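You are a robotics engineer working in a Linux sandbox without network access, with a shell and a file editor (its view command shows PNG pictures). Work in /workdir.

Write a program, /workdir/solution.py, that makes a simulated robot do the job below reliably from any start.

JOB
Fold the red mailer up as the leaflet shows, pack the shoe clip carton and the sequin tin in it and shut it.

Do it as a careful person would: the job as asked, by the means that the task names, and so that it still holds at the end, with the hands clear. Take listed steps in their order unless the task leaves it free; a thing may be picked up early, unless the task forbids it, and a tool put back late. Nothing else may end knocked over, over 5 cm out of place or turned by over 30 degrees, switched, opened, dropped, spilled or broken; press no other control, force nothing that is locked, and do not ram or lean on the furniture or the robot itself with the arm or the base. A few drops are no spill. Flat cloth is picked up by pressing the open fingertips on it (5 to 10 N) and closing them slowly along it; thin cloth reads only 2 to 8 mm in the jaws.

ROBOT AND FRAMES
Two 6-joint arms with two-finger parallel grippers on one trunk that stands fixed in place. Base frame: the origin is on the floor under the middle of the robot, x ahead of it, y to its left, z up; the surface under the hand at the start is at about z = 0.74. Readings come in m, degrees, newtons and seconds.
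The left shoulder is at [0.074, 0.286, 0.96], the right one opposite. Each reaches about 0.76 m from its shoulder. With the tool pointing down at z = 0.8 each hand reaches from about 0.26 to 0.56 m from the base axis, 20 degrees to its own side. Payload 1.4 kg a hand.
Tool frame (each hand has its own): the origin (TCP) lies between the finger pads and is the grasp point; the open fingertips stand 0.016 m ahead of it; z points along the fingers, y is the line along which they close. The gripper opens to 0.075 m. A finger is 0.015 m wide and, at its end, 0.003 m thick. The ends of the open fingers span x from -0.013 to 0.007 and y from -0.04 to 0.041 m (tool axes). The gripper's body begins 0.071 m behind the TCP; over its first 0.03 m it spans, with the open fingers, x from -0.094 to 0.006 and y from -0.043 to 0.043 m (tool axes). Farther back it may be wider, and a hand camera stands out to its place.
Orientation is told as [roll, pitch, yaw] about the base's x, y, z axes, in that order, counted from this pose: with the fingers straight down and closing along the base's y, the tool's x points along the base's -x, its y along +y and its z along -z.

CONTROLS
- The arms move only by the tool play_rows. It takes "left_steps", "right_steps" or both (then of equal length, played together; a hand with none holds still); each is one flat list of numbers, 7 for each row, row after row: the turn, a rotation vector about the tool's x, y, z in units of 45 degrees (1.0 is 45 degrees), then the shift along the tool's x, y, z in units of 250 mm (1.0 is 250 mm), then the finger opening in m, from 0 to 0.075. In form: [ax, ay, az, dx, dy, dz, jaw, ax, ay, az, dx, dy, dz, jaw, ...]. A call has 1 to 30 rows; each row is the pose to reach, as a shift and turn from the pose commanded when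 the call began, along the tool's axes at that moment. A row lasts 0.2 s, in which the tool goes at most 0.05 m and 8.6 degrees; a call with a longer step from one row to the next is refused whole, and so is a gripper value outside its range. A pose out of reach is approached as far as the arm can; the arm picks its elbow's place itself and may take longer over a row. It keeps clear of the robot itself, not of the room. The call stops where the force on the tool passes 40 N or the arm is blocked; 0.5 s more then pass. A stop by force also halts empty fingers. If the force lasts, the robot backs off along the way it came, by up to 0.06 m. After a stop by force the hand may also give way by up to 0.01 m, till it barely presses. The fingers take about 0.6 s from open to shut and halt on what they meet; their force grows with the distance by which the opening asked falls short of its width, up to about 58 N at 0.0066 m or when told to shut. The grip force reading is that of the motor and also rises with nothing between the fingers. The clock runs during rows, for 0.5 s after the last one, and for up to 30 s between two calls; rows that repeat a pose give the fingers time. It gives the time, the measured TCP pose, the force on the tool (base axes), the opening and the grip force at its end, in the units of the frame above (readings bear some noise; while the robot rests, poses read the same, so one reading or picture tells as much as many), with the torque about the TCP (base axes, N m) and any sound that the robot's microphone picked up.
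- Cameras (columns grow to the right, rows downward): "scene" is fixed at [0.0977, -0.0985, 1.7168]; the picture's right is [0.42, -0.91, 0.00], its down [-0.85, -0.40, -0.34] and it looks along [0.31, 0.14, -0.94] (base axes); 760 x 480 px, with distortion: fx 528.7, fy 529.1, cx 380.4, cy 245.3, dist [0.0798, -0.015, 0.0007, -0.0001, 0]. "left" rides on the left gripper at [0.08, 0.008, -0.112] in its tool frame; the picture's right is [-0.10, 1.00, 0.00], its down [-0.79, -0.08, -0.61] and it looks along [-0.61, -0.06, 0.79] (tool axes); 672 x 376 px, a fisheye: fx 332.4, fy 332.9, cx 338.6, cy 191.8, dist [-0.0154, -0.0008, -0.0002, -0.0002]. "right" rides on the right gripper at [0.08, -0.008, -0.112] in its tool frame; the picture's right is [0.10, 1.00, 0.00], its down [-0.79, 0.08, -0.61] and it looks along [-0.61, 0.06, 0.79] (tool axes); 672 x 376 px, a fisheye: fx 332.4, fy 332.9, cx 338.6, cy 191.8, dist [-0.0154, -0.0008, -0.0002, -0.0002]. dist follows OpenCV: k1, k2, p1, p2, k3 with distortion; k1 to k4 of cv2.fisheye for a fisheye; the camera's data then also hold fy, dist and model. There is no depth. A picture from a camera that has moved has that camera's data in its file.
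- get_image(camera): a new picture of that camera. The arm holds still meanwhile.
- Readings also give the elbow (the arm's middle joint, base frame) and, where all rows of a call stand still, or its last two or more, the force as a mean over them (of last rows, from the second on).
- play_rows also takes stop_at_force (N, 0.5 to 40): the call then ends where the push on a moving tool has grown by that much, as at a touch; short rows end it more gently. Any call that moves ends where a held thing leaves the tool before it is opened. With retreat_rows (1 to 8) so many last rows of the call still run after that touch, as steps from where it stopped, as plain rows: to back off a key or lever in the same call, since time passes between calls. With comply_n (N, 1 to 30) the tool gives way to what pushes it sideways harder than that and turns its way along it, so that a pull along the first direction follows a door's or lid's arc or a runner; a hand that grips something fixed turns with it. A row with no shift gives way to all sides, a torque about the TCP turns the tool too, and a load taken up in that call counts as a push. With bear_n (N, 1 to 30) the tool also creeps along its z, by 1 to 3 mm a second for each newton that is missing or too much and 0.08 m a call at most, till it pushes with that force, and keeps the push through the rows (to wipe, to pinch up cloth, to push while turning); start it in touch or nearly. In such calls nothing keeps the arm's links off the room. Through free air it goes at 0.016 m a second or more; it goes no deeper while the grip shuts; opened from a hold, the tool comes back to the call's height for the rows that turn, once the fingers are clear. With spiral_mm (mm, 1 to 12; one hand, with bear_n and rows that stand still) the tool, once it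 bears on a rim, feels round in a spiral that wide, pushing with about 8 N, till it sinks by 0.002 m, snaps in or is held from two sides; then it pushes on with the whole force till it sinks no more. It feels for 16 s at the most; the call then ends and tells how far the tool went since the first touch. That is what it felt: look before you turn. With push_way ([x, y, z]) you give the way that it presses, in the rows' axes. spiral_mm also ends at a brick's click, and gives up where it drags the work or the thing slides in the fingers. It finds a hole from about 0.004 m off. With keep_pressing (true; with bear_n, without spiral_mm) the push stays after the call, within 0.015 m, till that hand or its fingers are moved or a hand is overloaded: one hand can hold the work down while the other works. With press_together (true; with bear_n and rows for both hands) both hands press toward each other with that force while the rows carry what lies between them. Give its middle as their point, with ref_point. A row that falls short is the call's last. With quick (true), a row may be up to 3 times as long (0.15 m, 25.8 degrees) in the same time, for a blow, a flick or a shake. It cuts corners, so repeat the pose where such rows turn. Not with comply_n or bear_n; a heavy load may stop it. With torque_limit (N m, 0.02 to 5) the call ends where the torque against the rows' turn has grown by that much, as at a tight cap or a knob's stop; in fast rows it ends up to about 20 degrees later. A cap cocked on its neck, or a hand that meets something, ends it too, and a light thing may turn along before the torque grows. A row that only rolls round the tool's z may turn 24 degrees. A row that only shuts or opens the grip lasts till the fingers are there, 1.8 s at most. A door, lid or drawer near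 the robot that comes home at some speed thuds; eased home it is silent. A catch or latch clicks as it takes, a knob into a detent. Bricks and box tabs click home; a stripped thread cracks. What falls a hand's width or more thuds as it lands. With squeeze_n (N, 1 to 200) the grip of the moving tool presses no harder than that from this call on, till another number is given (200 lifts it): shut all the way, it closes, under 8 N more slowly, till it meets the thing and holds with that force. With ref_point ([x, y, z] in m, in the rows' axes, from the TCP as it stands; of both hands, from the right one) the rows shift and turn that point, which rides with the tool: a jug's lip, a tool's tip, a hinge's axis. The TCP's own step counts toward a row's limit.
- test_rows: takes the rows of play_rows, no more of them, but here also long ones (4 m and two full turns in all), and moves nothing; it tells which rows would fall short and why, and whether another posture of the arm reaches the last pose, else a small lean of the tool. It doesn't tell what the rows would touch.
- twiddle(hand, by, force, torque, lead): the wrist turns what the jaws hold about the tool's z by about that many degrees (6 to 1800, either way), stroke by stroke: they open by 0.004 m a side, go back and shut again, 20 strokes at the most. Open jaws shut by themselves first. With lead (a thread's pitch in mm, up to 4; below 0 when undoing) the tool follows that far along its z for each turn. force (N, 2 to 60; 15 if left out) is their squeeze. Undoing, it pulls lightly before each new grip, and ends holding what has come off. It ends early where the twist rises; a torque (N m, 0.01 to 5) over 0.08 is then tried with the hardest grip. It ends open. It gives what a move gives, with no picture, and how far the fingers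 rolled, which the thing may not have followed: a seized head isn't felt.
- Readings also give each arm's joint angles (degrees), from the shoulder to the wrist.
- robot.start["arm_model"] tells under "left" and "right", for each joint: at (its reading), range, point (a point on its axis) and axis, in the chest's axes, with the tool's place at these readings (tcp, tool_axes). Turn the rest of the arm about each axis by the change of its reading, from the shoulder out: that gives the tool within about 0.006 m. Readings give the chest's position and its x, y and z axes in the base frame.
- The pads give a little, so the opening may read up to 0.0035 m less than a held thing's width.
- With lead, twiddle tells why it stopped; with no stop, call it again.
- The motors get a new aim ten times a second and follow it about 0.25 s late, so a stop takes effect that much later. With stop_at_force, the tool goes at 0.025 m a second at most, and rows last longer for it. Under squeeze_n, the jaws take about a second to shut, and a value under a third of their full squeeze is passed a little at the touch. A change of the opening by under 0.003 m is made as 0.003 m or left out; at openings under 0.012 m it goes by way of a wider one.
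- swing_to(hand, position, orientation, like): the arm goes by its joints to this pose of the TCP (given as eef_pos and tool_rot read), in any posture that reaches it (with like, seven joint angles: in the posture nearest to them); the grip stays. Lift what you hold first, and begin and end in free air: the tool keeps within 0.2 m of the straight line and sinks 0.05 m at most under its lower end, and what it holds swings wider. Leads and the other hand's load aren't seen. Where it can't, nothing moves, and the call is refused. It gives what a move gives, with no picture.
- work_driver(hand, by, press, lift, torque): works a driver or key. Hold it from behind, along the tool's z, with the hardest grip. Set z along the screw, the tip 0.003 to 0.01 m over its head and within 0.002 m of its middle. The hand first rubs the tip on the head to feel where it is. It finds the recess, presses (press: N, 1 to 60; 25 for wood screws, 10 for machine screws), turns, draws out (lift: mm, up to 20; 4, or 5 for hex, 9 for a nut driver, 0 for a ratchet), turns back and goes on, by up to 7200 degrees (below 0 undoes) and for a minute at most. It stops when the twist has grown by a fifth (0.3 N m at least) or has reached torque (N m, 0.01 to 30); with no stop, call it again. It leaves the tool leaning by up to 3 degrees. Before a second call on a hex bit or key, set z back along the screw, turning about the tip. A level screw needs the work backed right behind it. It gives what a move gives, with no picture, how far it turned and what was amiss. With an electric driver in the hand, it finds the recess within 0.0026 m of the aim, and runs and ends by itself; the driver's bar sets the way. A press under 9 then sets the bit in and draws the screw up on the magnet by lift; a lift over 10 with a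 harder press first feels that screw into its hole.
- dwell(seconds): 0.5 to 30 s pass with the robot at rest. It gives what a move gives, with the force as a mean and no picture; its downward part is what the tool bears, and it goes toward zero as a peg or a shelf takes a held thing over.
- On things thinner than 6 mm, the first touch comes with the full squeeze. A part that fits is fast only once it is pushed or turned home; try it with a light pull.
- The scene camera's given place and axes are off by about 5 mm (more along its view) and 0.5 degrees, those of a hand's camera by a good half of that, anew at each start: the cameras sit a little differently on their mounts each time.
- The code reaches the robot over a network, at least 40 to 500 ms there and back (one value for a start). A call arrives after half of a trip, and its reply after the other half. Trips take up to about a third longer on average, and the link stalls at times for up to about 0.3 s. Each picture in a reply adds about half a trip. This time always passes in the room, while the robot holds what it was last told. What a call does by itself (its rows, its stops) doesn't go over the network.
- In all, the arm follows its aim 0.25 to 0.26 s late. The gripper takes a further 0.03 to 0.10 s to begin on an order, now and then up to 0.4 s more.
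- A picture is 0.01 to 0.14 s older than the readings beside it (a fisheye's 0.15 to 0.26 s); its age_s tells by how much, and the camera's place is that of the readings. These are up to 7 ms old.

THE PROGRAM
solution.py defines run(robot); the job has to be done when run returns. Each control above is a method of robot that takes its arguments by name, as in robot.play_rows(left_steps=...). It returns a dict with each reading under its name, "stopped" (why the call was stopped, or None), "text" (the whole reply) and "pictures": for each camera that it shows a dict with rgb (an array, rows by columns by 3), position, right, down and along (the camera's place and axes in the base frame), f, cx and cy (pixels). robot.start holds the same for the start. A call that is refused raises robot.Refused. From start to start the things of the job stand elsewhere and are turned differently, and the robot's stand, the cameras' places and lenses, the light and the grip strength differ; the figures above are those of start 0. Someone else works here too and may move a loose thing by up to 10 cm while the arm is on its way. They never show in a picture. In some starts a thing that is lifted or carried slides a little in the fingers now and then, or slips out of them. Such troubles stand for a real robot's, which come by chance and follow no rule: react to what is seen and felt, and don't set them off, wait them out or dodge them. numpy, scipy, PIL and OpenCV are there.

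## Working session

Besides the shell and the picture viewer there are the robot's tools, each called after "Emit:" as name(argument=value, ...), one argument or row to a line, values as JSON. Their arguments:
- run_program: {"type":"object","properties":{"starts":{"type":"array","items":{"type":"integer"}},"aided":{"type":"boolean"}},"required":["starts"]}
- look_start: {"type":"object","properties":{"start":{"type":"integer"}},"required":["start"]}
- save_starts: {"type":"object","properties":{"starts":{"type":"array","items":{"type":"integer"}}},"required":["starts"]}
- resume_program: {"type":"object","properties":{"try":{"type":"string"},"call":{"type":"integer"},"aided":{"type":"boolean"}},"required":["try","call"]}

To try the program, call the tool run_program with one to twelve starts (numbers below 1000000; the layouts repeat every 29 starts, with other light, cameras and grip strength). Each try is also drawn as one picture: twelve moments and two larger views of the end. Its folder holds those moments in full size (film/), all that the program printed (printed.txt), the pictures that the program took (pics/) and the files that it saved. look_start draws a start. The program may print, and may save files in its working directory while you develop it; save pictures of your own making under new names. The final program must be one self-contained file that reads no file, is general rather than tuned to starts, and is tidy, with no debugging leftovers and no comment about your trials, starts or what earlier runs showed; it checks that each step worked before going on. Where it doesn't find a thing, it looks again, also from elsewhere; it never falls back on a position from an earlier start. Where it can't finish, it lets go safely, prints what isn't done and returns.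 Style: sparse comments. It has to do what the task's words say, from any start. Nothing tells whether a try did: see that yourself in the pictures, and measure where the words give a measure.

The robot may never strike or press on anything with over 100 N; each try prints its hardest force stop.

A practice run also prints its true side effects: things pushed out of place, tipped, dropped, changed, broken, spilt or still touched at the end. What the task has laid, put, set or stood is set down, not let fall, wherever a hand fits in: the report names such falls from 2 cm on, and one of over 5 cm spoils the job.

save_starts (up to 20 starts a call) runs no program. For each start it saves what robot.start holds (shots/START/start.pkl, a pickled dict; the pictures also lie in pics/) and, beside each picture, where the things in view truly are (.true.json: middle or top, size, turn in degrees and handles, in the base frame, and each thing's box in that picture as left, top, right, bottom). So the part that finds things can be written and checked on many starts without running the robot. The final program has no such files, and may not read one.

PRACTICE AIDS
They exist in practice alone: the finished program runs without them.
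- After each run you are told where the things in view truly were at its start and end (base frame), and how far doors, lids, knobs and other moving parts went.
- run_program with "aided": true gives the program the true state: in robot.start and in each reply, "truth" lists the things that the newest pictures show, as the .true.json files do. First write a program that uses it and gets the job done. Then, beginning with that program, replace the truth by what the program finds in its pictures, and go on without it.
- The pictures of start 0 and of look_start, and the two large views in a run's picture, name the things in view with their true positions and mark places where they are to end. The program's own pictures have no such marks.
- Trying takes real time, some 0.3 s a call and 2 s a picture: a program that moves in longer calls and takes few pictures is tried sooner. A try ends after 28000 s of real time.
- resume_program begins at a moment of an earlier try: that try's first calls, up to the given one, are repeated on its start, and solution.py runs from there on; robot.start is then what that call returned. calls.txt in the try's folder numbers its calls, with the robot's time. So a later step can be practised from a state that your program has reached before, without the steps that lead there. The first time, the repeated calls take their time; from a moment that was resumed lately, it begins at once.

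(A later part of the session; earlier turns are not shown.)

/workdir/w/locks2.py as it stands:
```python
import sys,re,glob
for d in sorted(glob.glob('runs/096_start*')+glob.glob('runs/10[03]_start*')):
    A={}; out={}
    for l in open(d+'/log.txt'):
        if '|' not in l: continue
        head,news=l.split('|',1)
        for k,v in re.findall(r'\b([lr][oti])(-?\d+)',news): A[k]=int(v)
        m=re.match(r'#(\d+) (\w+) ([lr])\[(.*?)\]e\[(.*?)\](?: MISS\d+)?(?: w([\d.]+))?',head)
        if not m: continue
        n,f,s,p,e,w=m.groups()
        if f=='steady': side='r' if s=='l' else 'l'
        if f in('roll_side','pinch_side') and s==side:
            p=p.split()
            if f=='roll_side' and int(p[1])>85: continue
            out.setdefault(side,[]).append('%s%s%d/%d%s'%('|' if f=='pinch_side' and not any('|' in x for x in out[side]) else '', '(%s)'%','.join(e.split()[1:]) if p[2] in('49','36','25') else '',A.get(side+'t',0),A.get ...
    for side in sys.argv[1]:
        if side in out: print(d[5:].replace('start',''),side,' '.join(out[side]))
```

```bash
cd /workdir; sed -i "s/for d in sorted(glob.glob('runs\/096_start\*')+glob.glob('runs\/10\[03\]_start\*')):/for d in sorted(glob.glob('runs\/105_start*')):/" w/locks2.py; python w/locks2.py l | cut -c1-700; grep -E "VARIANT|DEMAND|WRONG|NOFIT|FAILED|stopped" runs/105_start*/log.txt | cut -c10-200 | grep -v enough
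```

```text
105_125 l 14/32 38/34 60/34 63/34 (-1,-3)80/41 (-2,-4)86/62 (-7,0)86/81 |84/83 70/110 70/110 76/104 80/100C 84/97 84/97 84/97 84/97
105_127 l 12/33 24/43 33/62 33/85 31/89 31/118 (-7,-1)37/129 |41/126 56/121 59/121 61/120 61/118 63/118 63/115 66/115 66/115 54/111 48/98 37/70 37/70 39/76 (-4,0)33/86 (-9,11)14/107 (-10,14)27/118 46/124 57/122 58/122 60/119 60/119 63/117 63/117 65/115 65/115 53/114 47/98 36/71 36/71 38/77 (-4,-1)34/85 (-9,10)10/112 49/123 46/121 57/121 57/121 61/118 61/118 64/116 64/116 66/114 66/114 54/112 48/98 37/72 37/72 39/76 (-4,0)31/87 (-9,11)11/109 (-15,20)1/122 46/122 56/122 58/122 60/120 62/117 64/116 64/116 67/113 67/113 54/113 48/97 37/72 37/72 39/76 (-4,0)32/86 (-9,11)12/109 46/124 46/124 58/122 58/122 61/119 61/119 64/116 64/116 65/116 65/116 52/112 47/98 36/72 36/72 36/77 (-4,-2)31/89 (-4,7)1
105_128 l 14/34 34/38 59/38 63/38 (-2,-6)79/45 (-4,-5)83/62 (-5,-5)77/93 |77/93 69/111 69/111 73/107 77/103 80/101C 80/101 77/101 77/101 77/101
105_131 l 10/27 24/34 49/37 65/37 68/37 68/37 60/114 |58/109 61/119 61/119 65/115 65/115 67/113 69/111 69/111 70/111 58/107 51/94 39/71 39/71 41/73 (-7,1)36/81 (-13,12)13/106 (-19,22)3/118 29/85 (-5,0)31/88 (-12,10)10/110 (-16,19)8/125 47/125 56/122 59/122 62/118 66/114 74/106 79/101 81/100C 81/100 81/100 81/100 81/100
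105_19 l 10/28 25/36 56/39 60/39 (-3,-3)76/45 (-6,-2)74/71 70/101 |68/101 68/111 68/111 71/109 73/108 75/105 75/105 77/103 77/103 73/106 73/106 73/106 73/106
105_22 l 12/31 31/37 56/43 66/43 66/43 71/78 (-6,0)80/89 |80/89 68/112 68/112 72/108 77/104 80/100C 80/100 80/100 80/100 80/100
105_28 l 13/31 36/36 61/36 72/36 70/38 79/73 (-7,0)77/92 |77/92 69/111 69/111 73/107 78/103 81/100C 81/100 78/100 78/101 78/101
105_29 l 13/32 34/37 59/39 62/39 (-4,-4)77/44 (-4,-4)81/65 (-6,-2)77/93 |77/93 68/112 68/112 72/108 75/106 76/104 76/104 78/102 78/102 74/105 74/105 74/105 74/105
105_31 l 11/33 28/41 54/42 66/42 66/44 66/83 (-5,-7)72/100 |70/100 70/112 70/112 70/112 73/107 76/104 78/102 78/102C 78/102 78/102 78/102 78/102
105_34 l 14/32 36/35 59/35 63/37 (-3,-4)80/42 (-2,-4)84/63 (-6,-1)81/88 |81/88 68/112 68/112 73/107 78/102 81/100C 81/100 81/100 81/100 81/100
105_9 l 15/34 34/38 56/38 (-2,-5)68/55 (0,-6)78/71 (-4,-3)78/90 |78/90 68/112 68/112 66/100 58/90 44/66 44/66 44/72 (-5,0)39/80 (-10,11)17/107 (-2,-9)67/112 64/106 67/113 67/113 70/110 74/106 78/102 80/102C 80/100 80/100 80/100 80/100
start125/log.txt:VARIANT (1, 37)
start127/log.txt:VARIANT (1, 26)
start127/log.txt:#364 pinch_side l[-25 74 23]e[0 1 -1] | lt41 li126 stopped in row 1 (left hand): the held thing left the tool; the commanded pose is now the measured one
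start127/log.txt:#365 pinch_side l[-19 81 23]e[1 1 -1] | lt56 li121 rbe89 box[444 -3 2 0] stopped in row 7 (left hand): the held thing left the tool; the commanded pose is now the measured on
start127/log.txt:#385 inspect see0.00 t2  off[ 0.5  4.4 -0.3] lfe+4 lbe+11 lt+31 li+19 WRONG |  
start127/log.txt:#390 inspect see0.00 t2  off[ 0.6  3.9 -0.3] lbe+11 lt+31 li+18 WRONG |  
start127/log.txt:#404 inspect see0.00 t1  off[ 0.4  4.1 -0.3] lbe+11 lt+31 li+19 WRONG |  
start127/log.txt:VARIANT (1, 37)
start127/log.txt:#420 pinch_side l[-25 75 19]e[0 1 -1] | lo90 lt46 li124 stopped in row 1 (left hand): the held thing left the tool; the commanded pose is now the measured one
start127/log.txt:#421 pinch_side l[-16 82 19]e[1 1 1] | fr85 lt57 li122 rbe88 box[438 -6 -2 0] stopped in row 7 (left hand): the held thing left the tool; the commanded pose is now the measur
start127/log.txt:#441 inspect see0.00 t2  off[0.6 4.2 0.1] lfe+4 lbe+12 lt+36 li+22 WRONG |  
start127/log.txt:#446 inspect see0.00 t2  off[0.7 4.1 0.2] lfe+4 lbe+12 lt+33 li+19 WRONG |  
start127/log.txt:VARIANT (1, 37)
start127/log.txt:#461 roll_side l[-26 78 18]e[-1 0 -2] | lfe90 lt49 li123 stopped in row 4 (left hand): the held thing left the tool; the commanded pose is now the measured one
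start127/log.txt:#463 pinch_side l[-20 84 21]e[0 2 -1] | lt57 box[447 -9 -2 0] stopped in row 5 (left hand): the held thing left the tool; the commanded pose is now the measured one
start127/log.txt:#483 inspect see0.00 t2  off[-0.3  4.4 -0.3] lfe+4 lbe+12 lt+38 li+23 WRONG |  
start127/log.txt:#488 inspect see0.00 t2  off[ 0.2  4.6 -0.3] lfe+4 lbe+12 lt+36 li+21 WRONG |  
start127/log.txt:#501 inspect see0.00 t1  off[ 0.9  5.1 -0.5] lbe+11 lt+36 li+22 WRONG |  
start127/log.txt:VARIANT (1, 37)
start127/log.txt:#517 pinch_side l[-25 76 18]e[0 1 -1] | lfe90 lt46 stopped in row 1 (left hand): the held thing left the tool; the commanded pose is now the measured one
start127/log.txt:#518 pinch_side l[-18 83 18]e[1 1 1] | lt56 rbe88 box[438 -7 -2 0] stopped in row 6 (left hand): the held thing left the tool; the commanded pose is now the measured one
start127/log.txt:#538 inspect see0.00 t2  off[ 1.1  4.7 -0.2] lfe+4 lbe+12 lt+36 li+19 WRONG |  
start127/log.txt:#543 inspect see0.00 t2  off[ 0.8  4.7 -0.1] lfe+4 lbe+12 lt+38 li+19 WRONG |  
start127/log.txt:VARIANT (1, 37)
start127/log.txt:#558 roll_side l[-23 76 19]e[-1 0 -2] | lfe90 lt46 li124 stopped in row 4 (left hand): the held thing left the tool; the commanded pose is now the measured one
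start127/log.txt:#559 pinch_side l[-24 75 17]e[1 1 1] |  stopped in row 1 (left hand): the held thing left the tool; the commanded pose is now the measured one
start127/log.txt:#560 pinch_side l[-17 82 19]e[1 1 1] | fr84 lt58 li122 rbe88 box[450 -13 -3 0] stopped in row 7 (left hand): the held thing left the tool; the commanded pose is now the measu
start127/log.txt:#580 inspect see0.00 t2  off[0.4 4.9 0.2] lbe+12 lt+33 li+18 WRONG |  
start127/log.txt:#585 inspect see0.00 t2  off[0.4 4.7 0.2] lfe+4 lbe+11 lt+34 li+19 WRONG |  
start127/log.txt:#599 inspect see0.00 t1  off[ 0.7  4.6 -0.3] lfe+4 lbe+11 lt+34 li+20 WRONG |  
start127/log.txt:VARIANT (1, 37)
start127/log.txt:#616 pinch_side l[-21 82 19]e[1 1 1] | lt57 li122 stopped in row 5 (left hand): the held thing left the tool; the commanded pose is now the measured one
start127/log.txt:#636 inspect see0.00 t2  off[ 0.3  4.6 -0.3] lfe+4 lbe+12 lt+37 li+18 WRONG |  
start127/log.txt:#641 inspect see0.00 t2  off[ 0.4  4.8 -0.4] lfe+4 lbe+11 lt+39 li+19 WRONG |  
start127/log.txt:VARIANT (1, 37)
start127/log.txt:#656 DEMAND roll_side: the card does not follow the left hand 
start127/log.txt:#665 inspect see0.00 t2  off[ 0.6  4.2 -0.4] lfe+4 lbe+11 lt+44 li+12 WRONG |  
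start127/log.txt:#665 DEMAND repeat: it did not work in 7 tries 
start127/log.txt:FAILED it did not work in 7 tries
start128/log.txt:#85 inspect see0.00 t1  off[-8.1  8.4  0.1]  WRONG |  
start128/log.txt:VARIANT (1, 37)
start130/log.txt:#281 DEMAND repeat: it did not work in 7 tries 
start130/log.txt:FAILED it did not work in 7 tries
start131/log.txt:#294 ears see0.00 t1  off[-1.7 -3.  -0.9] rbe+72 WRONG |  
start131/log.txt:VARIANT (1, 26)
start131/log.txt:#387 roll_side l[-21 77 20]e[-1 0 -2] | fr80 lfe90 lt60 li114 stopped in row 4 (left hand): the held thing left the tool; the commanded pose is now the measured one
start131/log.txt:#409 inspect see0.00 t3  off[-0.6 -3.1 -0.6] lbe+12 lt+43 li+31 WRONG |  
start131/log.txt:#414 inspect see0.00 t2  off[-0.8 -2.9 -0.6] lbe+11 lt+42 li+31 WRONG |  
start131/log.txt:VARIANT (1, 37)
start131/log.txt:#429 DEMAND roll_side: the card does not follow the left hand 
start131/log.txt:#438 inspect see0.00 t2  off[-1.1 -2.2  0. ] lbe+10 lt+56 li+29 WRONG |  
start131/log.txt:#454 inspect see0.00 t1  off[-1.2 -2.6 -0.5] lbe+9 lt+58 li+30 WRONG |  
start131/log.txt:VARIANT (1, 37)
start131/log.txt:#470 pinch_side l[-23 73 20]e[0 1 -1] | lfe90 lt47 stopped in row 1 (left hand): the held thing left the tool; the commanded pose is now the measured one
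start131/log.txt:#471 pinch_side l[-16 81 20]e[1 1 1] | lt56 li122 rbe90 box[440 1 -1 1] stopped in row 7 (left hand): the held thing left the tool; the commanded pose is now the measured one
start19/log.txt:VARIANT (1, 37)
start19/log.txt:#385 roll_side l[-17 74 26]e[-1 0 -2] | lt70 li101 stopped in row 4 (left hand): the held thing left the tool; the commanded pose is now the measured one
start22/log.txt:VARIANT (1, 26)
start28/log.txt:VARIANT (1, 26)
start28/log.txt:#370 pinch_side l[-24 75 22]e[0 1 -1] |  stopped in row 1 (left hand): the held thing left the tool; the commanded pose is now the measured one
start29/log.txt:#241 bend l[74 108 18]e[-1 -1 -1] w31.0 | lw17 box[415 -5 11 2] stopped in row 2 (left hand): the force on the tool passed its limit at 40 N (the readings are from after the s
start29/log.txt:#241 DEMAND bend: a move was cut short n row 2 (left hand): the force on the tool passed its limit at 40 N (the readings are from after the stop); the commanded pose is now th
start29/log.txt:VARIANT (1, 37)
start31/log.txt:VARIANT (1, 26)
start34/log.txt:VARIANT (1, 37)
start9/log.txt:VARIANT (0, 37)
start9/log.txt:#379 inspect see0.00 t2  off[ 3.6 -5.8  0.2] lbe+8 lt+35 li+30 WRONG |  
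start9/log.txt:#384 inspect see0.00 t2  off[ 3.4 -5.7  0.2] lbe+7 lt+34 li+29 WRONG |  
start9/log.txt:VARIANT (1, 37)
```

```bash
cd /workdir && for s in 127; do echo "--- $s"; awk '/prise_side|== .*folding the side/{p=1} p' runs/105_start$s/log.txt | cut -c1-150 | head -120; done; echo; echo ---130; awk '/raising the front/{p=1} p' runs/105_start130/log.txt | cut -c1-150 | sed -n 14,75p
```

```text
--- 127
== #314 t593 folding the side walls
#317 prise see0.00 t0  off[0.2 2.5 0.5]  |  
#320 prise l[-28 177 3]e[-3 6 -1] w59.7 | li2 box[441 7 2 0] 
#321 prise l[-28 179 8]e[-3 3 -2] w59.7 | lt3 li9 
#322 prise l[-28 178 12]e[-3 2 -2] w59.7 | lt6 li13 
#323 prise l[-28 174 23]e[-4 1 -3] | fr82 lfe104 li36 box[439 7 2 0] 
#324 wait | lt4 li37 
#325 prise l[-33 165 55]e[3 0 2] | lfe86 lt0 li16 box[440 -1 4 0] 
#330 inspect see0.00 t1  off[-0.1  4.3 -0.6]  |  
#336 raise_side l[-18 171 66]e[-1 -2 -1] | lo14 lt5 li24 
#337 raise_side l[-18 143 98]e[-1 -4 3] | lo39 lt7 li27 
#338 raise_side l[-18 103 117]e[-1 -3 3] | lo62 
#339 raise_side l[-18 67 120]e[-3 -3 0] | lbe86 lo82 
#340 raise_side l[-18 196 90]e[3 1 0] | lbe78 lo38 lt1 li18 
#346 inspect see0.00 t2  off[ 0.2  4.  -0.5]  |  
#349 steady r[42 90 47]e[-1 0 1] w2.3 | rbe88 box[444 -3 2 0] 
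#353 roll_side l[-13 151 69]e[-1 -3 0] | lo57 
#354 roll_side l[-12 126 76]e[-3 -3 1] | ba67 lbe80 lo70 li20 box[442 -4 3 1] 
#355 roll_side l[-12 96 78]e[-3 -2 1] | lfe88 lbe87 lo85 lt4 li22 rbe91 
#356 roll_side l[-12 78 74]e[-2 -1 0] | lfe102 lbe94 lo92 lt12 li33 box[440 -6 5 0] 
#357 roll_side l[-13 73 68]e[-1 -2 1] | lt24 li43 
#358 roll_side l[-15 69 59]e[-1 -1 -1] | lfe99 lt33 li62 
VARIANT (1, 26)
#359 roll_side l[-16 75 62]e[-5 3 -8] | lfe87 lbe85 lo80 li85 
#360 roll_side r[25 85 39]e[-1 1 -1] w2.3 | ba90 lbe89 lt31 li88 
#361 roll_side l[-17 75 54]e[-5 -3 -2] | lfe105 lo86 li89 
#362 roll_side l[-18 76 40]e[-5 -2 -6] | fr83 lfe89 lo88 li118 
#363 roll_side l[-18 82 25]e[-6 -7 -1] | lo90 lt37 li129 
#364 pinch_side l[-25 74 23]e[0 1 -1] | lt41 li126 stopped in row 1 (left hand): the held thing left the tool; the commanded pose is now the measured 
#365 pinch_side l[-19 81 23]e[1 1 -1] | lt56 li121 rbe89 box[444 -3 2 0] stopped in row 7 (left hand): the held thing left the tool; the commanded pos
#366 pinch_side l[-17 83 21]e[-1 0 1] w8.4 | lt59 
#367 release r[12 88 75]e[4 -1 3] | rbe79 
#369 park r[-66 264 135]e[2 1 1] | li120 
#370 pinch_side l[-17 85 21]e[-2 -2 1] w9.5 | lt61 
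#371 pinch_side l[-17 86 21]e[-2 -2 1] w11.8 | li118 
#372 pinch_side l[-17 87 21]e[-2 -3 1] w14.1 | lt63 
#373 pinch_side l[-17 89 21]e[-2 -3 1] w17.1 | li115 
#374 pinch_side l[-17 90 21]e[-2 -4 0] w19.8 | lt66 
#375 pinch_side l[-17 91 21]e[-2 -4 0] w23.2 |  
#376 pinch_side l[-17 91 21]e[1 2 5] | ba84 lt54 li111 box[445 7 1 1] 
#377 pinch_side l[-17 83 21]e[-1 4 0] | lo87 lt48 li98 box[444 12 1 0] 
#378 pinch_side l[-17 83 21]e[-1 -1 -2] w72.6 | ba78 lfe86 lbe78 lo52 lt37 li70 box[450 -7 4 0] 
#379 pinch_side l[-37 83 72]e[-1 1 -3] w72.6 |  
#381 park l[-34 265 135]e[2 3 0] |  
#382 park r[-66 264 135]e[0 1 1] |  
#385 inspect see0.00 t2  off[ 0.5  4.4 -0.3] lfe+4 lbe+11 lt+31 li+19 WRONG |  
#386 park l[-43 271 135]e[-1 1 -1] |  
#387 park r[-77 258 135]e[0 1 0] |  
#390 inspect see0.00 t2  off[ 0.6  3.9 -0.3] lbe+11 lt+31 li+18 WRONG |  
#391 grip_front r[-57 38 80]e[0 1 -2] |  
#392 grip_front r[-56 38 46]e[0 1 -1] |  
#393 grip_front r[-56 38 46]e[0 1 0] |  
#394 grip_front r[-56 38 46]e[0 0 -1] w3.4 |  
#395 wait |  
#396 wait |  
#397 carry r[-56 38 47]e[0 0 0] w2.7 |  box[432 -5 0 1] 
#398 carry r[-56 38 46]e[0 1 0] w2.7 |  
#399 release r[-59 74 72]e[5 -1 3] |  
#400 park r[-42 265 135]e[4 -2 1] |  
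#401 park l[-42 265 135]e[1 -1 -1] |  
#404 inspect see0.00 t1  off[ 0.4  4.1 -0.3] lbe+11 lt+31 li+19 WRONG |  
#405 steady r[21 91 80]e[-1 -4 0] |  
#406 steady r[34 90 44]e[-4 -2 -1] |  
#407 steady r[34 90 44]e[0 -2 2] w2.3 | ba77 rbe88 box[436 -6 -2 0] 
#408 wait |  
#409 steady r[33 85 44]e[0 0 2] w2.3 |  
#410 stand_side l[-35 131 86]e[-1 1 0] |  
#411 stand_side l[-24 101 61]e[-3 0 -2] |  
#412 stand_side l[-23 81 67]e[-2 -5 1] | lbe84 lo71 
#413 stand_side l[-22 63 71]e[-3 -5 3] | ba79 lfe90 lbe90 lo90 rbe90 box[434 -7 0 2] 
#414 stand_side l[-19 69 64]e[-1 -8 6] | rbe92 box[432 -10 2 2] 
VARIANT (1, 37)
#415 roll_side l[-15 69 59]e[-7 4 -5] | lfe86 lbe87 lo76 lt39 li76 box[432 -10 2 0] 
#416 roll_side r[25 85 39]e[-1 1 0] w2.3 | ba91 li79 
#417 roll_side l[-17 70 49]e[-6 -4 0] | lfe109 lbe89 lo85 lt33 li86 
#418 roll_side l[-18 74 36]e[-4 -9 11] w36.1 | fr86 lfe115 lo90 lt14 li107 lw-1 
#419 roll_side l[-18 82 25]e[-2 -10 14] w27.4 | lfe90 lo88 lt27 li118 
#420 pinch_side l[-25 75 19]e[0 1 -1] | lo90 lt46 li124 stopped in row 1 (left hand): the held thing left the tool; the commanded pose is now the meas
#421 pinch_side l[-16 82 19]e[1 1 1] | fr85 lt57 li122 rbe88 box[438 -6 -2 0] stopped in row 7 (left hand): the held thing left the tool; the commande
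#422 pinch_side l[-17 83 21]e[-1 -1 -2] w8.4 | lt58 box[436 -7 -1 0] 
#423 release r[12 88 76]e[3 -3 2] | rbe79 
#425 park r[-41 264 135]e[0 1 -2] | lw-3 
#426 pinch_side l[-17 85 21]e[-2 -2 -1] w9.5 | lt60 li119 
#427 pinch_side l[-17 86 21]e[-2 -2 -1] w12.2 |  
#428 pinch_side l[-17 87 21]e[-2 -2 -2] w14.4 | lt63 li117 box[438 -7 -1 0] 
#429 pinch_side l[-17 89 21]e[-2 -3 -2] w17.5 |  
#430 pinch_side l[-17 90 21]e[-1 -5 -2] w20.1 | lt65 li115 box[438 -10 -1 0] 
#431 pinch_side l[-17 91 21]e[-1 -6 -2] w23.2 |  
#432 pinch_side l[-17 91 21]e[-2 4 5] | lt53 li114 box[438 6 -2 1] 
#433 pinch_side l[-17 83 21]e[-1 3 2] | ba84 lo87 lt47 li98 box[437 9 -2 0] 
#434 pinch_side l[-17 83 21]e[0 -1 1] | fr83 ba78 lfe86 lbe78 lo53 lt36 li71 box[441 -9 0 0] 
#435 pinch_side l[-37 83 72]e[2 -1 1] | lo51 
#437 park l[-44 266 135]e[0 0 -2] w3.4 |  
#438 park r[-41 264 135]e[-1 -1 0] |  
#441 inspect see0.00 t2  off[0.6 4.2 0.1] lfe+4 lbe+12 lt+36 li+22 WRONG |  
#442 park l[-50 270 135]e[-1 0 0] |  
#443 park r[-51 260 135]e[0 -1 2] |  
#446 inspect see0.00 t2  off[0.7 4.1 0.2] lfe+4 lbe+12 lt+33 li+19 WRONG |  
#447 steady r[20 91 79]e[-1 -4 1] |  
#448 steady r[33 90 44]e[-3 -2 0] |  
#449 steady r[33 90 44]e[0 -2 2] w2.3 | rbe87 box[445 -10 -2 0] 
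#450 wait |  
#451 steady r[33 85 44]e[0 1 2] w2.3 |  
#452 stand_side l[-35 130 86]e[-2 0 0] |  
#453 stand_side l[-24 100 61]e[-3 1 -1] |  
#454 stand_side l[-23 81 67]e[-3 -4 1] | lbe84 lo70 
#455 stand_side l[-22 63 71]e[-1 -4 4] | ba81 lfe90 lbe90 lo90 rbe90 box[444 -12 0 3] 
#456 stand_side l[-19 69 64]e[-1 -7 4] |  
VARIANT (1, 37)
#457 roll_side l[-15 69 59]e[-7 4 -6] | ba78 lfe87 lo76 lt38 li77 rbe92 box[442 -14 1 0] 
#458 roll_side r[25 85 39]e[0 2 0] w2.3 | ba90 lbe88 li80 
#459 roll_side l[-17 70 49]e[-7 -4 -1] | fr85 lfe110 lo86 lt34 li85 
#460 roll_side l[-18 74 36]e[-5 -9 10] | lbe90 lo90 lt10 li112 
#461 roll_side l[-26 78 18]e[-1 0 -2] | lfe90 lt49 li123 stopped in row 4 (left hand): the held thing left the tool; the commanded pose is now the mea
#462 pinch_side l[-17 83 21]e[-1 -2 0] | lt46 li121 rbe87 box[449 -9 -3 0] 
#463 pinch_side l[-20 84 21]e[0 2 -1] | lt57 box[447 -9 -2 0] stopped in row 5 (left hand): the held thing left the tool; the commanded pose is now th
#464 pinch_side l[-17 83 21]e[-3 1 0] w8.4 |  
#465 release r[13 87 77]e[4 -4 3] | lt59 rbe79 box[449 -9 -1 0] 
#467 park r[-51 260 135]e[-1 3 -3] |  
#468 pinch_side l[-17 85 21]e[-4 1 -1] w9.9 | lt61 li118 

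---130
#121 lift_front r[-33 52 57]e[1 -6 2] | fr90 
#122 lift_front r[-26 54 56]e[6 -5 6] | fr103 
#123 lift_front r[-65 45 46]e[-2 0 -1] | fr51 
#130 inspect see0.00 t1  off[-0.7  2.  -0.1]  |  
#133 prise see0.00 t0  off[-3.7  1.5 -0.4]  |  
#139 prise l[170 99 5]e[-2 2 -1] w45.9 | lw2 
#140 prise l[170 102 9]e[-2 -1 -1] w45.6 | lw11 
#141 prise l[170 101 12]e[-2 -2 -1] w45.6 | lw18 
#142 prise l[170 97 20]e[-2 -3 -1] w44.8 | lw39 
#144 prise l[162 90 50]e[1 -1 5] | lw18 
#149 inspect see0.00 t1  off[ 0.3  2.2 -0.2]  |  
#157 lift_back l[169 79 38]e[-1 0 0] | lw20 
#158 lift_back l[152 61 63]e[5 8 -9] | ba6 lid-2 tu-5 lw54 
#159 lift_back l[119 46 88]e[-10 -14 21] | ba3 lid0 lw46 box[403 -3 15 0] 
#169 inspect see0.00 t2  off[-0.1  2.5  0.4]  |  
#175 lift_back l[169 79 38]e[0 0 1] | tu-0 
#176 lift_back l[152 61 63]e[4 3 3] | ba10 lid2 lw79 
#177 lift_back l[119 46 88]e[-7 -11 14] | ba3 lid0 lw53 
#187 inspect see0.00 t2  off[ 0.7  2.4 -0.1]  |  
#196 lift_back l[152 61 63]e[6 0 10] | lw94 
#197 lift_back l[119 46 88]e[-7 -8 10] | lw54 
#207 inspect see0.00 t2  off[-0.1  2.3 -0.1]  |  
#214 lift_back l[152 61 63]e[5 0 10] | ba6 lw96 
#215 lift_back l[119 46 88]e[-6 -7 9] | ba3 lw56 
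#225 inspect see0.00 t2  off[ 0.1  2.2 -0.1]  |  
#234 lift_back l[152 61 63]e[5 -1 10] | ba5 lw96 
#235 lift_back l[119 46 88]e[-7 -6 8] | ba3 lw57 
#245 inspect see0.00 t2  off[ 0.3  2.  -0.2]  |  
#252 lift_back l[152 61 63]e[4 0 10] | lw94 
#253 lift_back l[119 46 88]e[-6 -8 9] | lw58 
#263 inspect see0.00 t2  off[ 0.5  2.9 -0.2]  |  
#270 lift_back l[152 61 63]e[4 0 10] | ba5 lw94 
#271 lift_back l[119 46 88]e[-5 -7 9] | ba3 lw58 
#281 inspect see0.00 t2  off[0.6 2.8 0.7]  |  
#281 DEMAND repeat: it did not work in 7 tries 
FAILED it did not work in 7 tries
== #281 t530 end [404 -4 14] [51 3 0 0 0 0 0 0 0 58 0 0 0 0 0 0]
```

```bash
cd /workdir; ls; wc -l src/*; cat mkfinal; cat src/d_fold.py
```

```text
__pycache__
mk
mkfinal
old
pics
runs
shots
solution.py
src
src_096
src_103
src_104
start0
w
  343 src/a_core.py
  445 src/b_vis.py
  291 src/c_job.py
  376 src/d_fold.py
  322 src/e_pack.py
   14 src/f_run.py
  116 src/x_dev.py
 1907 total
cat src/a_core.py src/b_vis.py src/c_job.py src/d_fold.py src/e_pack.py src/f_run.py > solution.py
python -m py_compile solution.py


class Folder(Hands):
    """From the flat blank to the open box."""

    def __init__(self, robot):
        super().__init__(robot)
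        self.locked = set()

    def survey(self):
        """Find the flat blank."""
        belief = self.belief
        for arm in self.arms:
            self.anchor(arm)
        for x, y, back in VANTAGES:
            self.go({arm: [self.fixed(arm, vec(x, y, 200), hand(0, back, 5), OPEN)] for arm in self.arms}, 36, hold=2)
            views = [self.shoot(arm) for arm in (None, *self.arms)]
            found = [belief.search([view], reach=100) for view in views]
            areas = [view.overlap(unfold(x[:3], x[3:])) for view, x in zip(views, found)]
            if max(areas) > 35e3:
                belief.reset(belief.PLACE, found[np.argmax(areas)][:3], [15, 15, 4])
                return
        raise Failed('the mailer is nowhere to be seen')

    def calibrate(self, *poses):
        """Learn the arms' and cameras' errors from pictures of the flat blank."""
        belief = self.belief
        x, y = np.clip(belief.place[:2], [360, -90], [440, 90])
        for u, v, height, yaw, lean, toward in poses:
            paths = {}
            for arm in self.arms:
                w = self.fixed(arm, vec(x + u, y * arm.side + v, height), stance(yaw, lean, toward), OPEN)
                paths[arm] = [To(w.p + 10 * Z, w.R, OPEN), To(w.p, step=5)]
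            self.go(paths, hold=2)
            for arm in self.arms:
                self.learn(arm)
            for view in [self.shoot(arm) for arm in self.arms]:
                belief.absorb(view)
        belief.absorb(self.shoot(None))

    def near(self, goal, by):
        return np.abs((self.belief.place - goal) * [1, 1, 3]).max() < by

    def drag(self, goal):
        """Slide the blank to another place under two fingertips."""
        def touch(arm, place):
            p = vec(place[0], place[1] * arm.side, 3) + rot(Z, place[2] * arm.side) @ (118 * Y)
            return self.fixed(arm, p, hand(-20, np.interp(p[0], [270, 380, 500], [-18, 6, 18]), 16), 0)

        def shape(arm, t):
            w, way = touch(arm, start + (goal - start) * t / length), touch(arm, goal).p - touch(arm, start).p
            return To(w.p, w.R, 0, 2.4 * way / max(np.linalg.norm(way), 10) - 6 * Z), np.eye(3), {}

        for arm in self.arms:
            w = touch(arm, self.belief.place)
            self.travel(arm, To(w.p + 45 * Z, w.R, 0), hold=1)
        self.look(*self.arms)
        start = self.belief.place.copy()
        length = np.linalg.norm((goal - start) * [1, 1, 2])
        self.go({arm: [To(w.p + 9 * Z, w.R, step=10), To(w.p, step=4), To(load=-6 * Z)]
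                 for arm in self.arms for w in [touch(arm, start)]}, hold=1)
        stops = [*np.linspace(0, length, int(length // 35) + 2), length, length]
        self.sweep({arm: partial(shape, arm) for arm in self.arms}, stops, limit=vec(2.5, 2.5, 0))
        self.go({arm: self.lift_off(arm, 40) for arm in self.arms})
        self.belief.reset(self.belief.PLACE, goal, [6, 6, 3])

    def prise_front(self, arm):
        self.prise(arm, (-51.5, 40), -X, 58.5, hand(-90), 19)
        self.expect(arm, {'front': 16})

    def lift_front(self, holder):
        """Get a finger under the front wall's edge and push the wall up."""
        pusher, R = self.other(holder), hand(-92, 23, 46)

        def shape(t):
            r, over = keyed(t, (66, 58.5, 13), (92, 44, 0))
            moment, skew = keyed(t, (14, 340, 35), (36, 300, 25), (70, 280, 8), (90, 280, -10), (108, 280, -20))
            moment *= np.clip((t - rest) / 22, 0, 1)
            T = rot(Y, t)
            edge = vec(-51.5, 55, CARD / 2) + T @ [-r, 0, -CARD / 2]
            tip = edge + min(over, (edge[2] - 11) / -R[2, 2]) * R[:, 2]
            return To(tip + 25 * R[:, 1], R, 50, moment / r * T @ [sin(skew) / cos(skew), 0, 1]), T, {'front': t}

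        self.hold(holder, 12, 15, hand(-30, -16, 38), 0, 19)
        rest = self.angle(pusher, 'front')
        w, = unloaded(shape, rest)
        self.travel(pusher, To(w.p + [0, 10, 45], R, OPEN), hold=2)
        self.look(pusher)
        self.go({pusher: [To(w.p + [-11, 0, 22], jaw=50), To(w.p + [-10, 0, 0], step=5)]})
        self.settle(pusher)
        self.sweep({pusher: shape}, beyond(rest, 25, 38, 55, 72, 86, 95), limit=1.5)
        self.go({pusher: unloaded(shape, 90, 72, 48)}, 12)
        self.expect(holder, {'front': 50})
        self.go({pusher: [behind(self.aim(pusher), 50)], holder: self.lift_off(holder)})

    def prise_wing(self, arm):
        self.prise(arm, (170, 77.2), Y, 49.3, hand(0, 34, 0), 16)
        self.expect(arm, {'left wing': 16})

    def lift_back(self, lifter):
        """Get a finger under the wing and raise the back wall by the lid."""
        holder, rest = self.other(lifter), self.angle(lifter, 'back')

        def shape(t):
            r, v, sweep, toe, jaw, moment = keyed(
                t, (0, 114, 92, -17, -21, 75, 340), (12, 111, 78, -12, -22, 75, 340), (30, 106, 60, -2, -23, 75, 340),
                (45, 104, 58, 8, -19, 70, 320), (70, 104, 58, 20, -6, 50, 270), (90, 104, 58, 24, 4, 40, 270))
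            T = rot(Y, -t)
            R = aimed(slant(T, sweep, toe), -rot(Y, -min(t, 21 + 0.7 * t))[:, 2])
            tip = np.maximum(vec(51.5, v, CARD / 2) + T @ [r, 0, -CARD / 2], [-99, 0, 3])
            moment *= np.clip((t - rest) / 12, 0, 1)
            return To(tip - jaw / 2 * R[:, 1], R, jaw, moment / r * T[:, 2]), T, {'back': t}

        def beside(t):
            w, = unloaded(shape, t)
            return To(w.p - (1.3 * t + 62) * w.R[:, 2] * [1, 1, min(t / 20, 1)], w.R, w.jaw)

        self.hold(holder, -3, 45, hand(-92, 2, 24), 0, 20)
        start = max(rest - 12, 0)
        w = beside(start)
        self.travel(lifter, To(w.p + 25 * Z, w.R, w.jaw))
        self.go({lifter: [To(w.p + 5 * Z)]}, 8)
        self.settle(lifter)
        self.go({lifter: [w, *unloaded(shape, start)]}, 8)
        self.sweep({lifter: shape}, beyond(start, 15, 35, 55, 78), limit=1.5)
        self.wait(2)
        self.expect(holder, {'back': 38})
        self.go({lifter: unloaded(shape, 70, 55, 42, 30) + [beside(30)]}, 16)
        self.go({holder: self.lift_off(holder)})

    def bend(self, wall, arm):
        """Take a wall by its ear and bend it well over. The hand bears straight down, so nothing slides."""
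        name, (ahead, end) = 'left %s ear' % wall, (1, 142) if wall == 'back' else (-1, 150)
        rest, ear = self.angle(arm, wall), self.angle(arm, name)

        def shape(t, moment=0, push=9, toe=None):
            toe = np.interp(t, [40, 55, 90, 120, 140, 150], [24, 14, 0, -8, -18, -26]) if toe is None else toe
            T = rot(Y, -ahead * t) @ rot(X, toe)
            tip = vec(51.5 * ahead, 85, CARD / 2) + T @ [28 * ahead, 26, 0]
            couple = np.cross(vec(51.5 * ahead, 70, 0) - tip, -push * Z) - ahead * moment * Y
            return To(tip, T @ rot(Y, 90 * ahead) @ hand(-90, 0, 54), load=np.r_[-push * Z, couple])

        at, rest = shape(rest, toe=ear).p, max(rest, 54) if wall == 'front' else rest
        w = shape(rest)
        self.travel(arm, behind(To(at, w.R, 40), 50))
        self.go({arm: [To(at)]}, 10, hold=1)
        self.settle(arm, within=2)
        self.demand(1 < self.shut(arm, 50) < 6, 'the ear is not between the fingers')
        self.go({arm: [w]}, 6)
        for angles in np.linspace(rest + 8, 100, 6), np.linspace(108, end, 5):
            self.go({arm: [shape(t, np.interp(t, [rest, rest + 25, 130, 142], [0, 290, 290, 400])) for t in angles]}, 8)
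        self.wait(3)
        self.go({arm: [shape(t, (t - end + 62) * 3.5) for t in np.linspace(end - 10, end - 60, 6)]}, 12)
        self.expect(arm, {wall: end - 64, name: 0, **({'left wing': 1} if wall == 'back' else {})})
        self.release(arm)

    def grip_front(self, arm):
        lean = max(90 - self.angle(arm, 'front'), 0)
        at = vec(-51.5 - 46 * sin(lean), 38, 46)
        self.travel(arm, To(at + 34 * Z, hand(-90, lean, 54), 45))
        self.go({arm: [To(at)]}, 12, hold=1)
        self.settle(arm)
        self.demand(self.shut(arm, 25) < 6, 'the front wall is not between the fingers')

    def carry(self, arm, goal):
        """Slide the mailer to another place by the wall in the hand."""
        w = self.aim(arm)
        self.belief.reset(self.belief.PLACE, goal, [4, 4, 2])
        self.go({arm: [To(w.p + Z, w.R, load=0 * Z)]}, 8, hold=1)
        self.go({arm: [To(w.p, load=-3 * Z)]}, 8, hold=1)

    def release(self, arm, away=None):
        w = self.aim(arm)
        self.go({arm: [To(load=0 * Z), To(jaw=35), To(), To(), behind(w, 45) if away is None else To(w.p + away)]}, 15)

    def shift(self, goal, arm):
        self.grip_front(arm)
        self.carry(arm, goal)
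        self.release(arm)

    def bring(self, place, arm):
        """Slide the mailer to a place, by the front wall once that stands."""
        step = partial(self.shift, place) if self.angle(arm, 'front') > 74 else lambda arm: self.drag(place)
        self.repeat(step, arm, lambda: self.near(place, 14))

    def hold_front(self, arm, place):
        """Have the other hand bring the box to a place and hold it down there."""
        holder = self.other(arm)
        self.grip_front(holder)
        self.carry(holder, place)
        self.go({holder: [To(load=-10 * Z)]})
        self.look(arm)

    def ear(self, arm, wall):
        name, ahead = 'left %s ear' % wall, 1 if wall == 'back' else -1
        upright, rest = self.angle(arm, wall), self.angle(arm, name)
        ends = min(upright + 6, 88)
        stances = {'back': [(0, 0, 0, 57), (25, -10, 26, 56), (45, -40, 40, 48), (65, -72, 38, 48), (90, -82, 30, 48)],
                   'front': [(0, -90, 11, 43), (90, -90, 6, 47), (145, -90, -8, 48)]}[wall]

        def shape(t, farther=0):
            # A push near the bottom edge turns the ear and leaves its wall standing.
            lean, height = keyed(t, (0, upright, 67), (50, ends, 70), (100, upright, 72), (146, upright - 3, 70))
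            moment = np.interp(t - rest, [0, 15, 35, 80], [0, 60, 80, 80])
            return against(name, (height * ahead, 120 + farther), hand(*keyed(t, *stances)),
                           {wall: lean, name: t}, moment)

        w, T, _ = shape(rest)
        w = To(w.p - 8 * T[:, 2], w.R, 0)
        self.travel(arm, behind(w, 35))
        self.go({arm: [w]}, 10)
        self.sweep({arm: shape}, beyond(rest, 30, 60, 90, 120, 146), limit=1)
        self.wait(2)
        back = unloaded(lambda t: shape(t, 3), 135, 120, 100, 78)
        self.expect(arm, {name: 80})
        self.go({arm: back + [To(back[-1].p + 20 * Y), behind(To(back[-1].p + 20 * Y, back[-1].R), 20)]}, 14)

    def ears(self, arm):
        holder = self.other(arm)
        self.grip_front(holder)
        self.carry(holder, BOX_PLACE)
        for wall in 'back', 'front':
            if self.angle(arm, 'left %s ear' % wall) < EAR_IN:
                self.park(arm)
                self.look(arm, doubtful=['back'])
                self.ear(arm, wall)
        self.park(arm)
        self.release(holder)

    def prise_side(self, arm):
        self.prise(arm, (-28, 147.3), Y, 64.1, hand(0, 18, 0), 18)
        self.expect(arm, {'left inner': 17})

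    def steady(self, arm):
        """Hold the mailer down by its back ear. Returns the waypoints that then set the back wall upright."""
        def shape(t, ear=90):
            T = rot(Y, 90 - t)
            at = vec(51.5, 85, CARD / 2) + T @ [-28 * sin(ear), 28 * cos(ear), 37]
            moment = np.interp(t, [rest, 88], [0, 130])
            return To(at, T @ hand(0, 55, 0), load=np.r_[-8 * Z, (8 * (51.5 - at[0]) - moment) * Y])

        rest = min(self.angle(arm, 'back'), 87)
        w = shape(rest, self.angle(arm, 'left back ear'))
        self.travel(arm, To(w.p + [-12, 0, 36], w.R, 36))
        self.go({arm: [To(w.p)]}, 12, hold=1)
        self.demand(1 < self.shut(arm, 35) < 12, 'the ear is not between the fingers')
        self.go({arm: [To(load=-4 * Z), shape(rest) if arm.width < 6 else To(load=-7 * Z)]}, 8)
        return [shape(t) for t in np.linspace(rest, 88, 4)[1:]] if arm.width < 6 else [To()]

    def flap(self, outer, top, inner, reach):
        """A point on the outside of the inner wall, the wall's axes (normal last) and the angles."""
        angles = {'left outer': outer, 'left top': top, 'left inner': inner}
        return *outside('left inner', (-18, 154.1 + reach), angles), angles

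    def raise_side(self, arm):
        rest = [self.angle(arm, 'left ' + name) for name in ('outer', 'top', 'inner')]

        def shape(t):
            bend = np.interp(t, [0, 30], [0, 11])
            tip, T, angles = self.flap(rest[0] + t, rest[1] + bend, rest[2] + bend, 38)
            R = hand(0, 0, np.interp(t, [0, 40, 80], [69, 62, 52]))
            return To(tip - 25 * R[:, 1], R, 50, np.interp(t, [0, 30], [0, 2]) * T[:, 2]), T, angles

        self.hold(self.other(arm), -8, 37, hand(-90, 15, 11), 0, 14)
        R = hand(0, 0, 69)
        self.travel(arm, To(vec(-18, 222, 25) - 25 * R[:, 1], R, 50))
        self.go({arm: [To(vec(-18, 222, 8) - 25 * R[:, 1])]}, 6)
        self.settle(arm)
        self.go({arm: [To(vec(-18, 220, 3.3) - 25 * R[:, 1]), To(vec(-18, 192, 3.8) - 25 * R[:, 1])]}, 6)
        self.sweep({arm: shape}, [0, 15, 35, 60, 80], limit=1)
        back = unloaded(shape, 65, 50, 35, 20)
        self.expect(arm, {'left outer': 35, 'left top': rest[1] + 2, 'left inner': rest[2] + 2}, 6)
        self.go({arm: back + [behind(back[-1], 35)]}, 16)
        self.go({self.other(arm): self.lift_off(self.other(arm), 30)})

    def stand_side(self, arm):
        """Where the flap is bent over already, the outer finger stands the wall up and the other passes over the flap."""
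        rest = self.angle(arm, 'left outer')

        def shape(t):
            outer, out, jaw = keyed(t, (20, 20, 69, OPEN), (45, 45, 53, OPEN), (65, 65, 38, OPEN), (90, 90, 38, 68),
                                    (115, 90, 34, 50))
            angles, R = {'left outer': outer}, hand(0, 22, out)
            tip, T = outside('left outer', (-14, 138), angles)
            return To(tip - jaw / 2 * R[:, 1], R, jaw, np.interp(t - rest, [0, 40], [0, 3.8]) * T[:, 2]), T, angles

        w, T, _ = shape(rest)
        w = To(w.p - 8 * T[:, 2], w.R, OPEN)
        self.travel(arm, behind(w, 40))
        self.go({arm: [w]}, 10)
        self.sweep({arm: shape}, beyond(rest, 65, 90, 115), limit=1)

    def roll_side(self, arm, upright):
        rest = [self.angle(arm, 'left ' + name) for name in ('outer', 'top', 'inner')]
        bent = min(rest[1] + rest[2], 60)
        start = rest[0] + bent

        def shape(t, reach=37):
            outer = np.interp(t, [start, start + 50, 115 + bent], [rest[0], rest[0] + 28, 90]) if t < 180 else 90
            fold = t - outer
            tip, T, angles = self.flap(outer, fold / 2, fold / 2, reach)
            out, back = keyed(t, (60, 52, 10), (130, 50, 18), (155, 30, 22), (180, 18, 24), (210, 7, 24), (260, 0, 22))
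            R = hand(0, back, out)
            tip = tip + np.interp(t, [150, 220], [3, 0]) * R[:, 1] + 6 * sin(back) * max(0, -T[2, 2]) * Z
            jaw = np.clip((91 - tip[1]) / R[1, 1], 12, 50) if t > 180 else 50
            push = np.interp(t, [start, start + 50], [0, 2]) + np.interp(t - bent, [115, 145], [0, 2.5])
            return To(tip + jaw / 2 * R[:, 1], R, jaw, push * T[:, 2] if t < 180 else -172 / (reach + 6) * Z), T, angles

        if bent < 60:
            w, T, _ = shape(start)
            self.travel(arm, To(w.p - 22 * T[:, 2], w.R, 50))
            self.sweep({arm: shape}, [start, start + 25] + [t for t in range(105, 186, 20) if t > start + 35], limit=1.5)
        else:
            self.stand_side(arm)
        early, near = self.variant(arm)
        if early:
            self.go({arm: [shape(185, reach)[0] for reach in np.linspace(37, near, 4)]}, 8)
        else:
            self.sweep({arm: shape}, [185, 205], limit=0)
        self.go({self.other(arm): upright}, 8, hold=2)
        self.expect(arm, {'back': 88})
        self.sweep({arm: lambda t: shape(t, np.interp(t, [205, 250], [near, 37]))}, [185] * early + [205, 230, 260], limit=0, sliding=True)

    def pinch_side(self, arm):
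        """Squeeze the double wall together and roll the grip inward, which levers the tab down into its slot."""
        def rolled(angle):
            return vec(-17, 83 + 20 * sin(angle), 21), rot(X, angle) @ hand(0, 21)

        self.go({arm: [To(*rolled(0), 18, 0 * Z)]}, 6, sliding=True)
        for angle in 0, -5, 2, -5, 0:
            self.go({arm: [To(*rolled(angle), 8.8)]}, 6, hold=4, sliding=True, squeeze_n=200)
            if arm.width < 11.5:
                break
        self.demand(arm.width < 11.5, 'the inner wall does not go home')
        self.go({arm: [To(*rolled(0), 0, -8 * Z)]}, 6, hold=4, sliding=True, squeeze_n=26)
        self.expect(arm, {'left outer': 90, 'left top': 84, 'left inner': 95, 'left front ear': 90, 'left back ear': 90}, 1)
        self.release(self.other(arm), vec(-12, 0, 38))
        self.park(self.other(arm))
        for angle in self.rolls():
            clicked = 'click' in self.heard
            self.go({arm: [To(*rolled(angle), load=vec(0, 0, -10, 750, 0, 0))]}, 6, hold=2, sliding=True)
            if clicked:
                break
        self.go({arm: [To(load=vec(0, 0, -4, 500, 0, 0)), To(), To(jaw=arm.width + 14, load=vec(0, 0, 0, 400, 0, 0))]},
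                hold=3, sliding=True)
        self.go({arm: [To(*rolled(0), 40, 0 * Z)]}, 12, sliding=True)
        if 'click' not in self.heard:
            # A wall that has not caught needs room to spring open, or it clings to the fingers.
            self.go({arm: [To(jaw=jaw) for jaw in range(45, 76, 3)]}, hold=4, sliding=True)
        self.go({arm: [To(*rolled(0)), behind(To(*rolled(0)), 55)]}, 12)

    def click_side(self, arm, force):
        """Press on the top of the double wall, so that its tab clicks home."""
        self.travel(arm, To(vec(-4, 81, 82), hand(-90, 10, 3), 0))
        self.go({arm: [To(vec(-4, 81, 70))]}, 6)
        self.settle(arm)
        self.go({arm: [To(vec(-4, 81, 62))]}, 4)
        for push in 7, 14, force:
            self.go({arm: [To(load=-push * Z)]}, hold=2)
        self.wait(1.5)
        self.go({arm: self.lift_off(arm, 30)})

    def lock_side(self, place, arm):
        if self.angle(arm, 'left outer') < 80:
            self.heard = ''
            self.roll_side(arm, self.steady(self.other(arm)))
            self.pinch_side(arm)
            self.inspect(arm, ['left top', 'back'])
        if self.angle(arm, 'left outer') > 80:
            self.hold_front(arm, place)
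            self.click_side(arm, 20)
            if 'click' not in self.heard:
                self.click_side(arm, 24)
            self.locked.add(arm)
            self.park(arm)
            self.release(self.other(arm))
```

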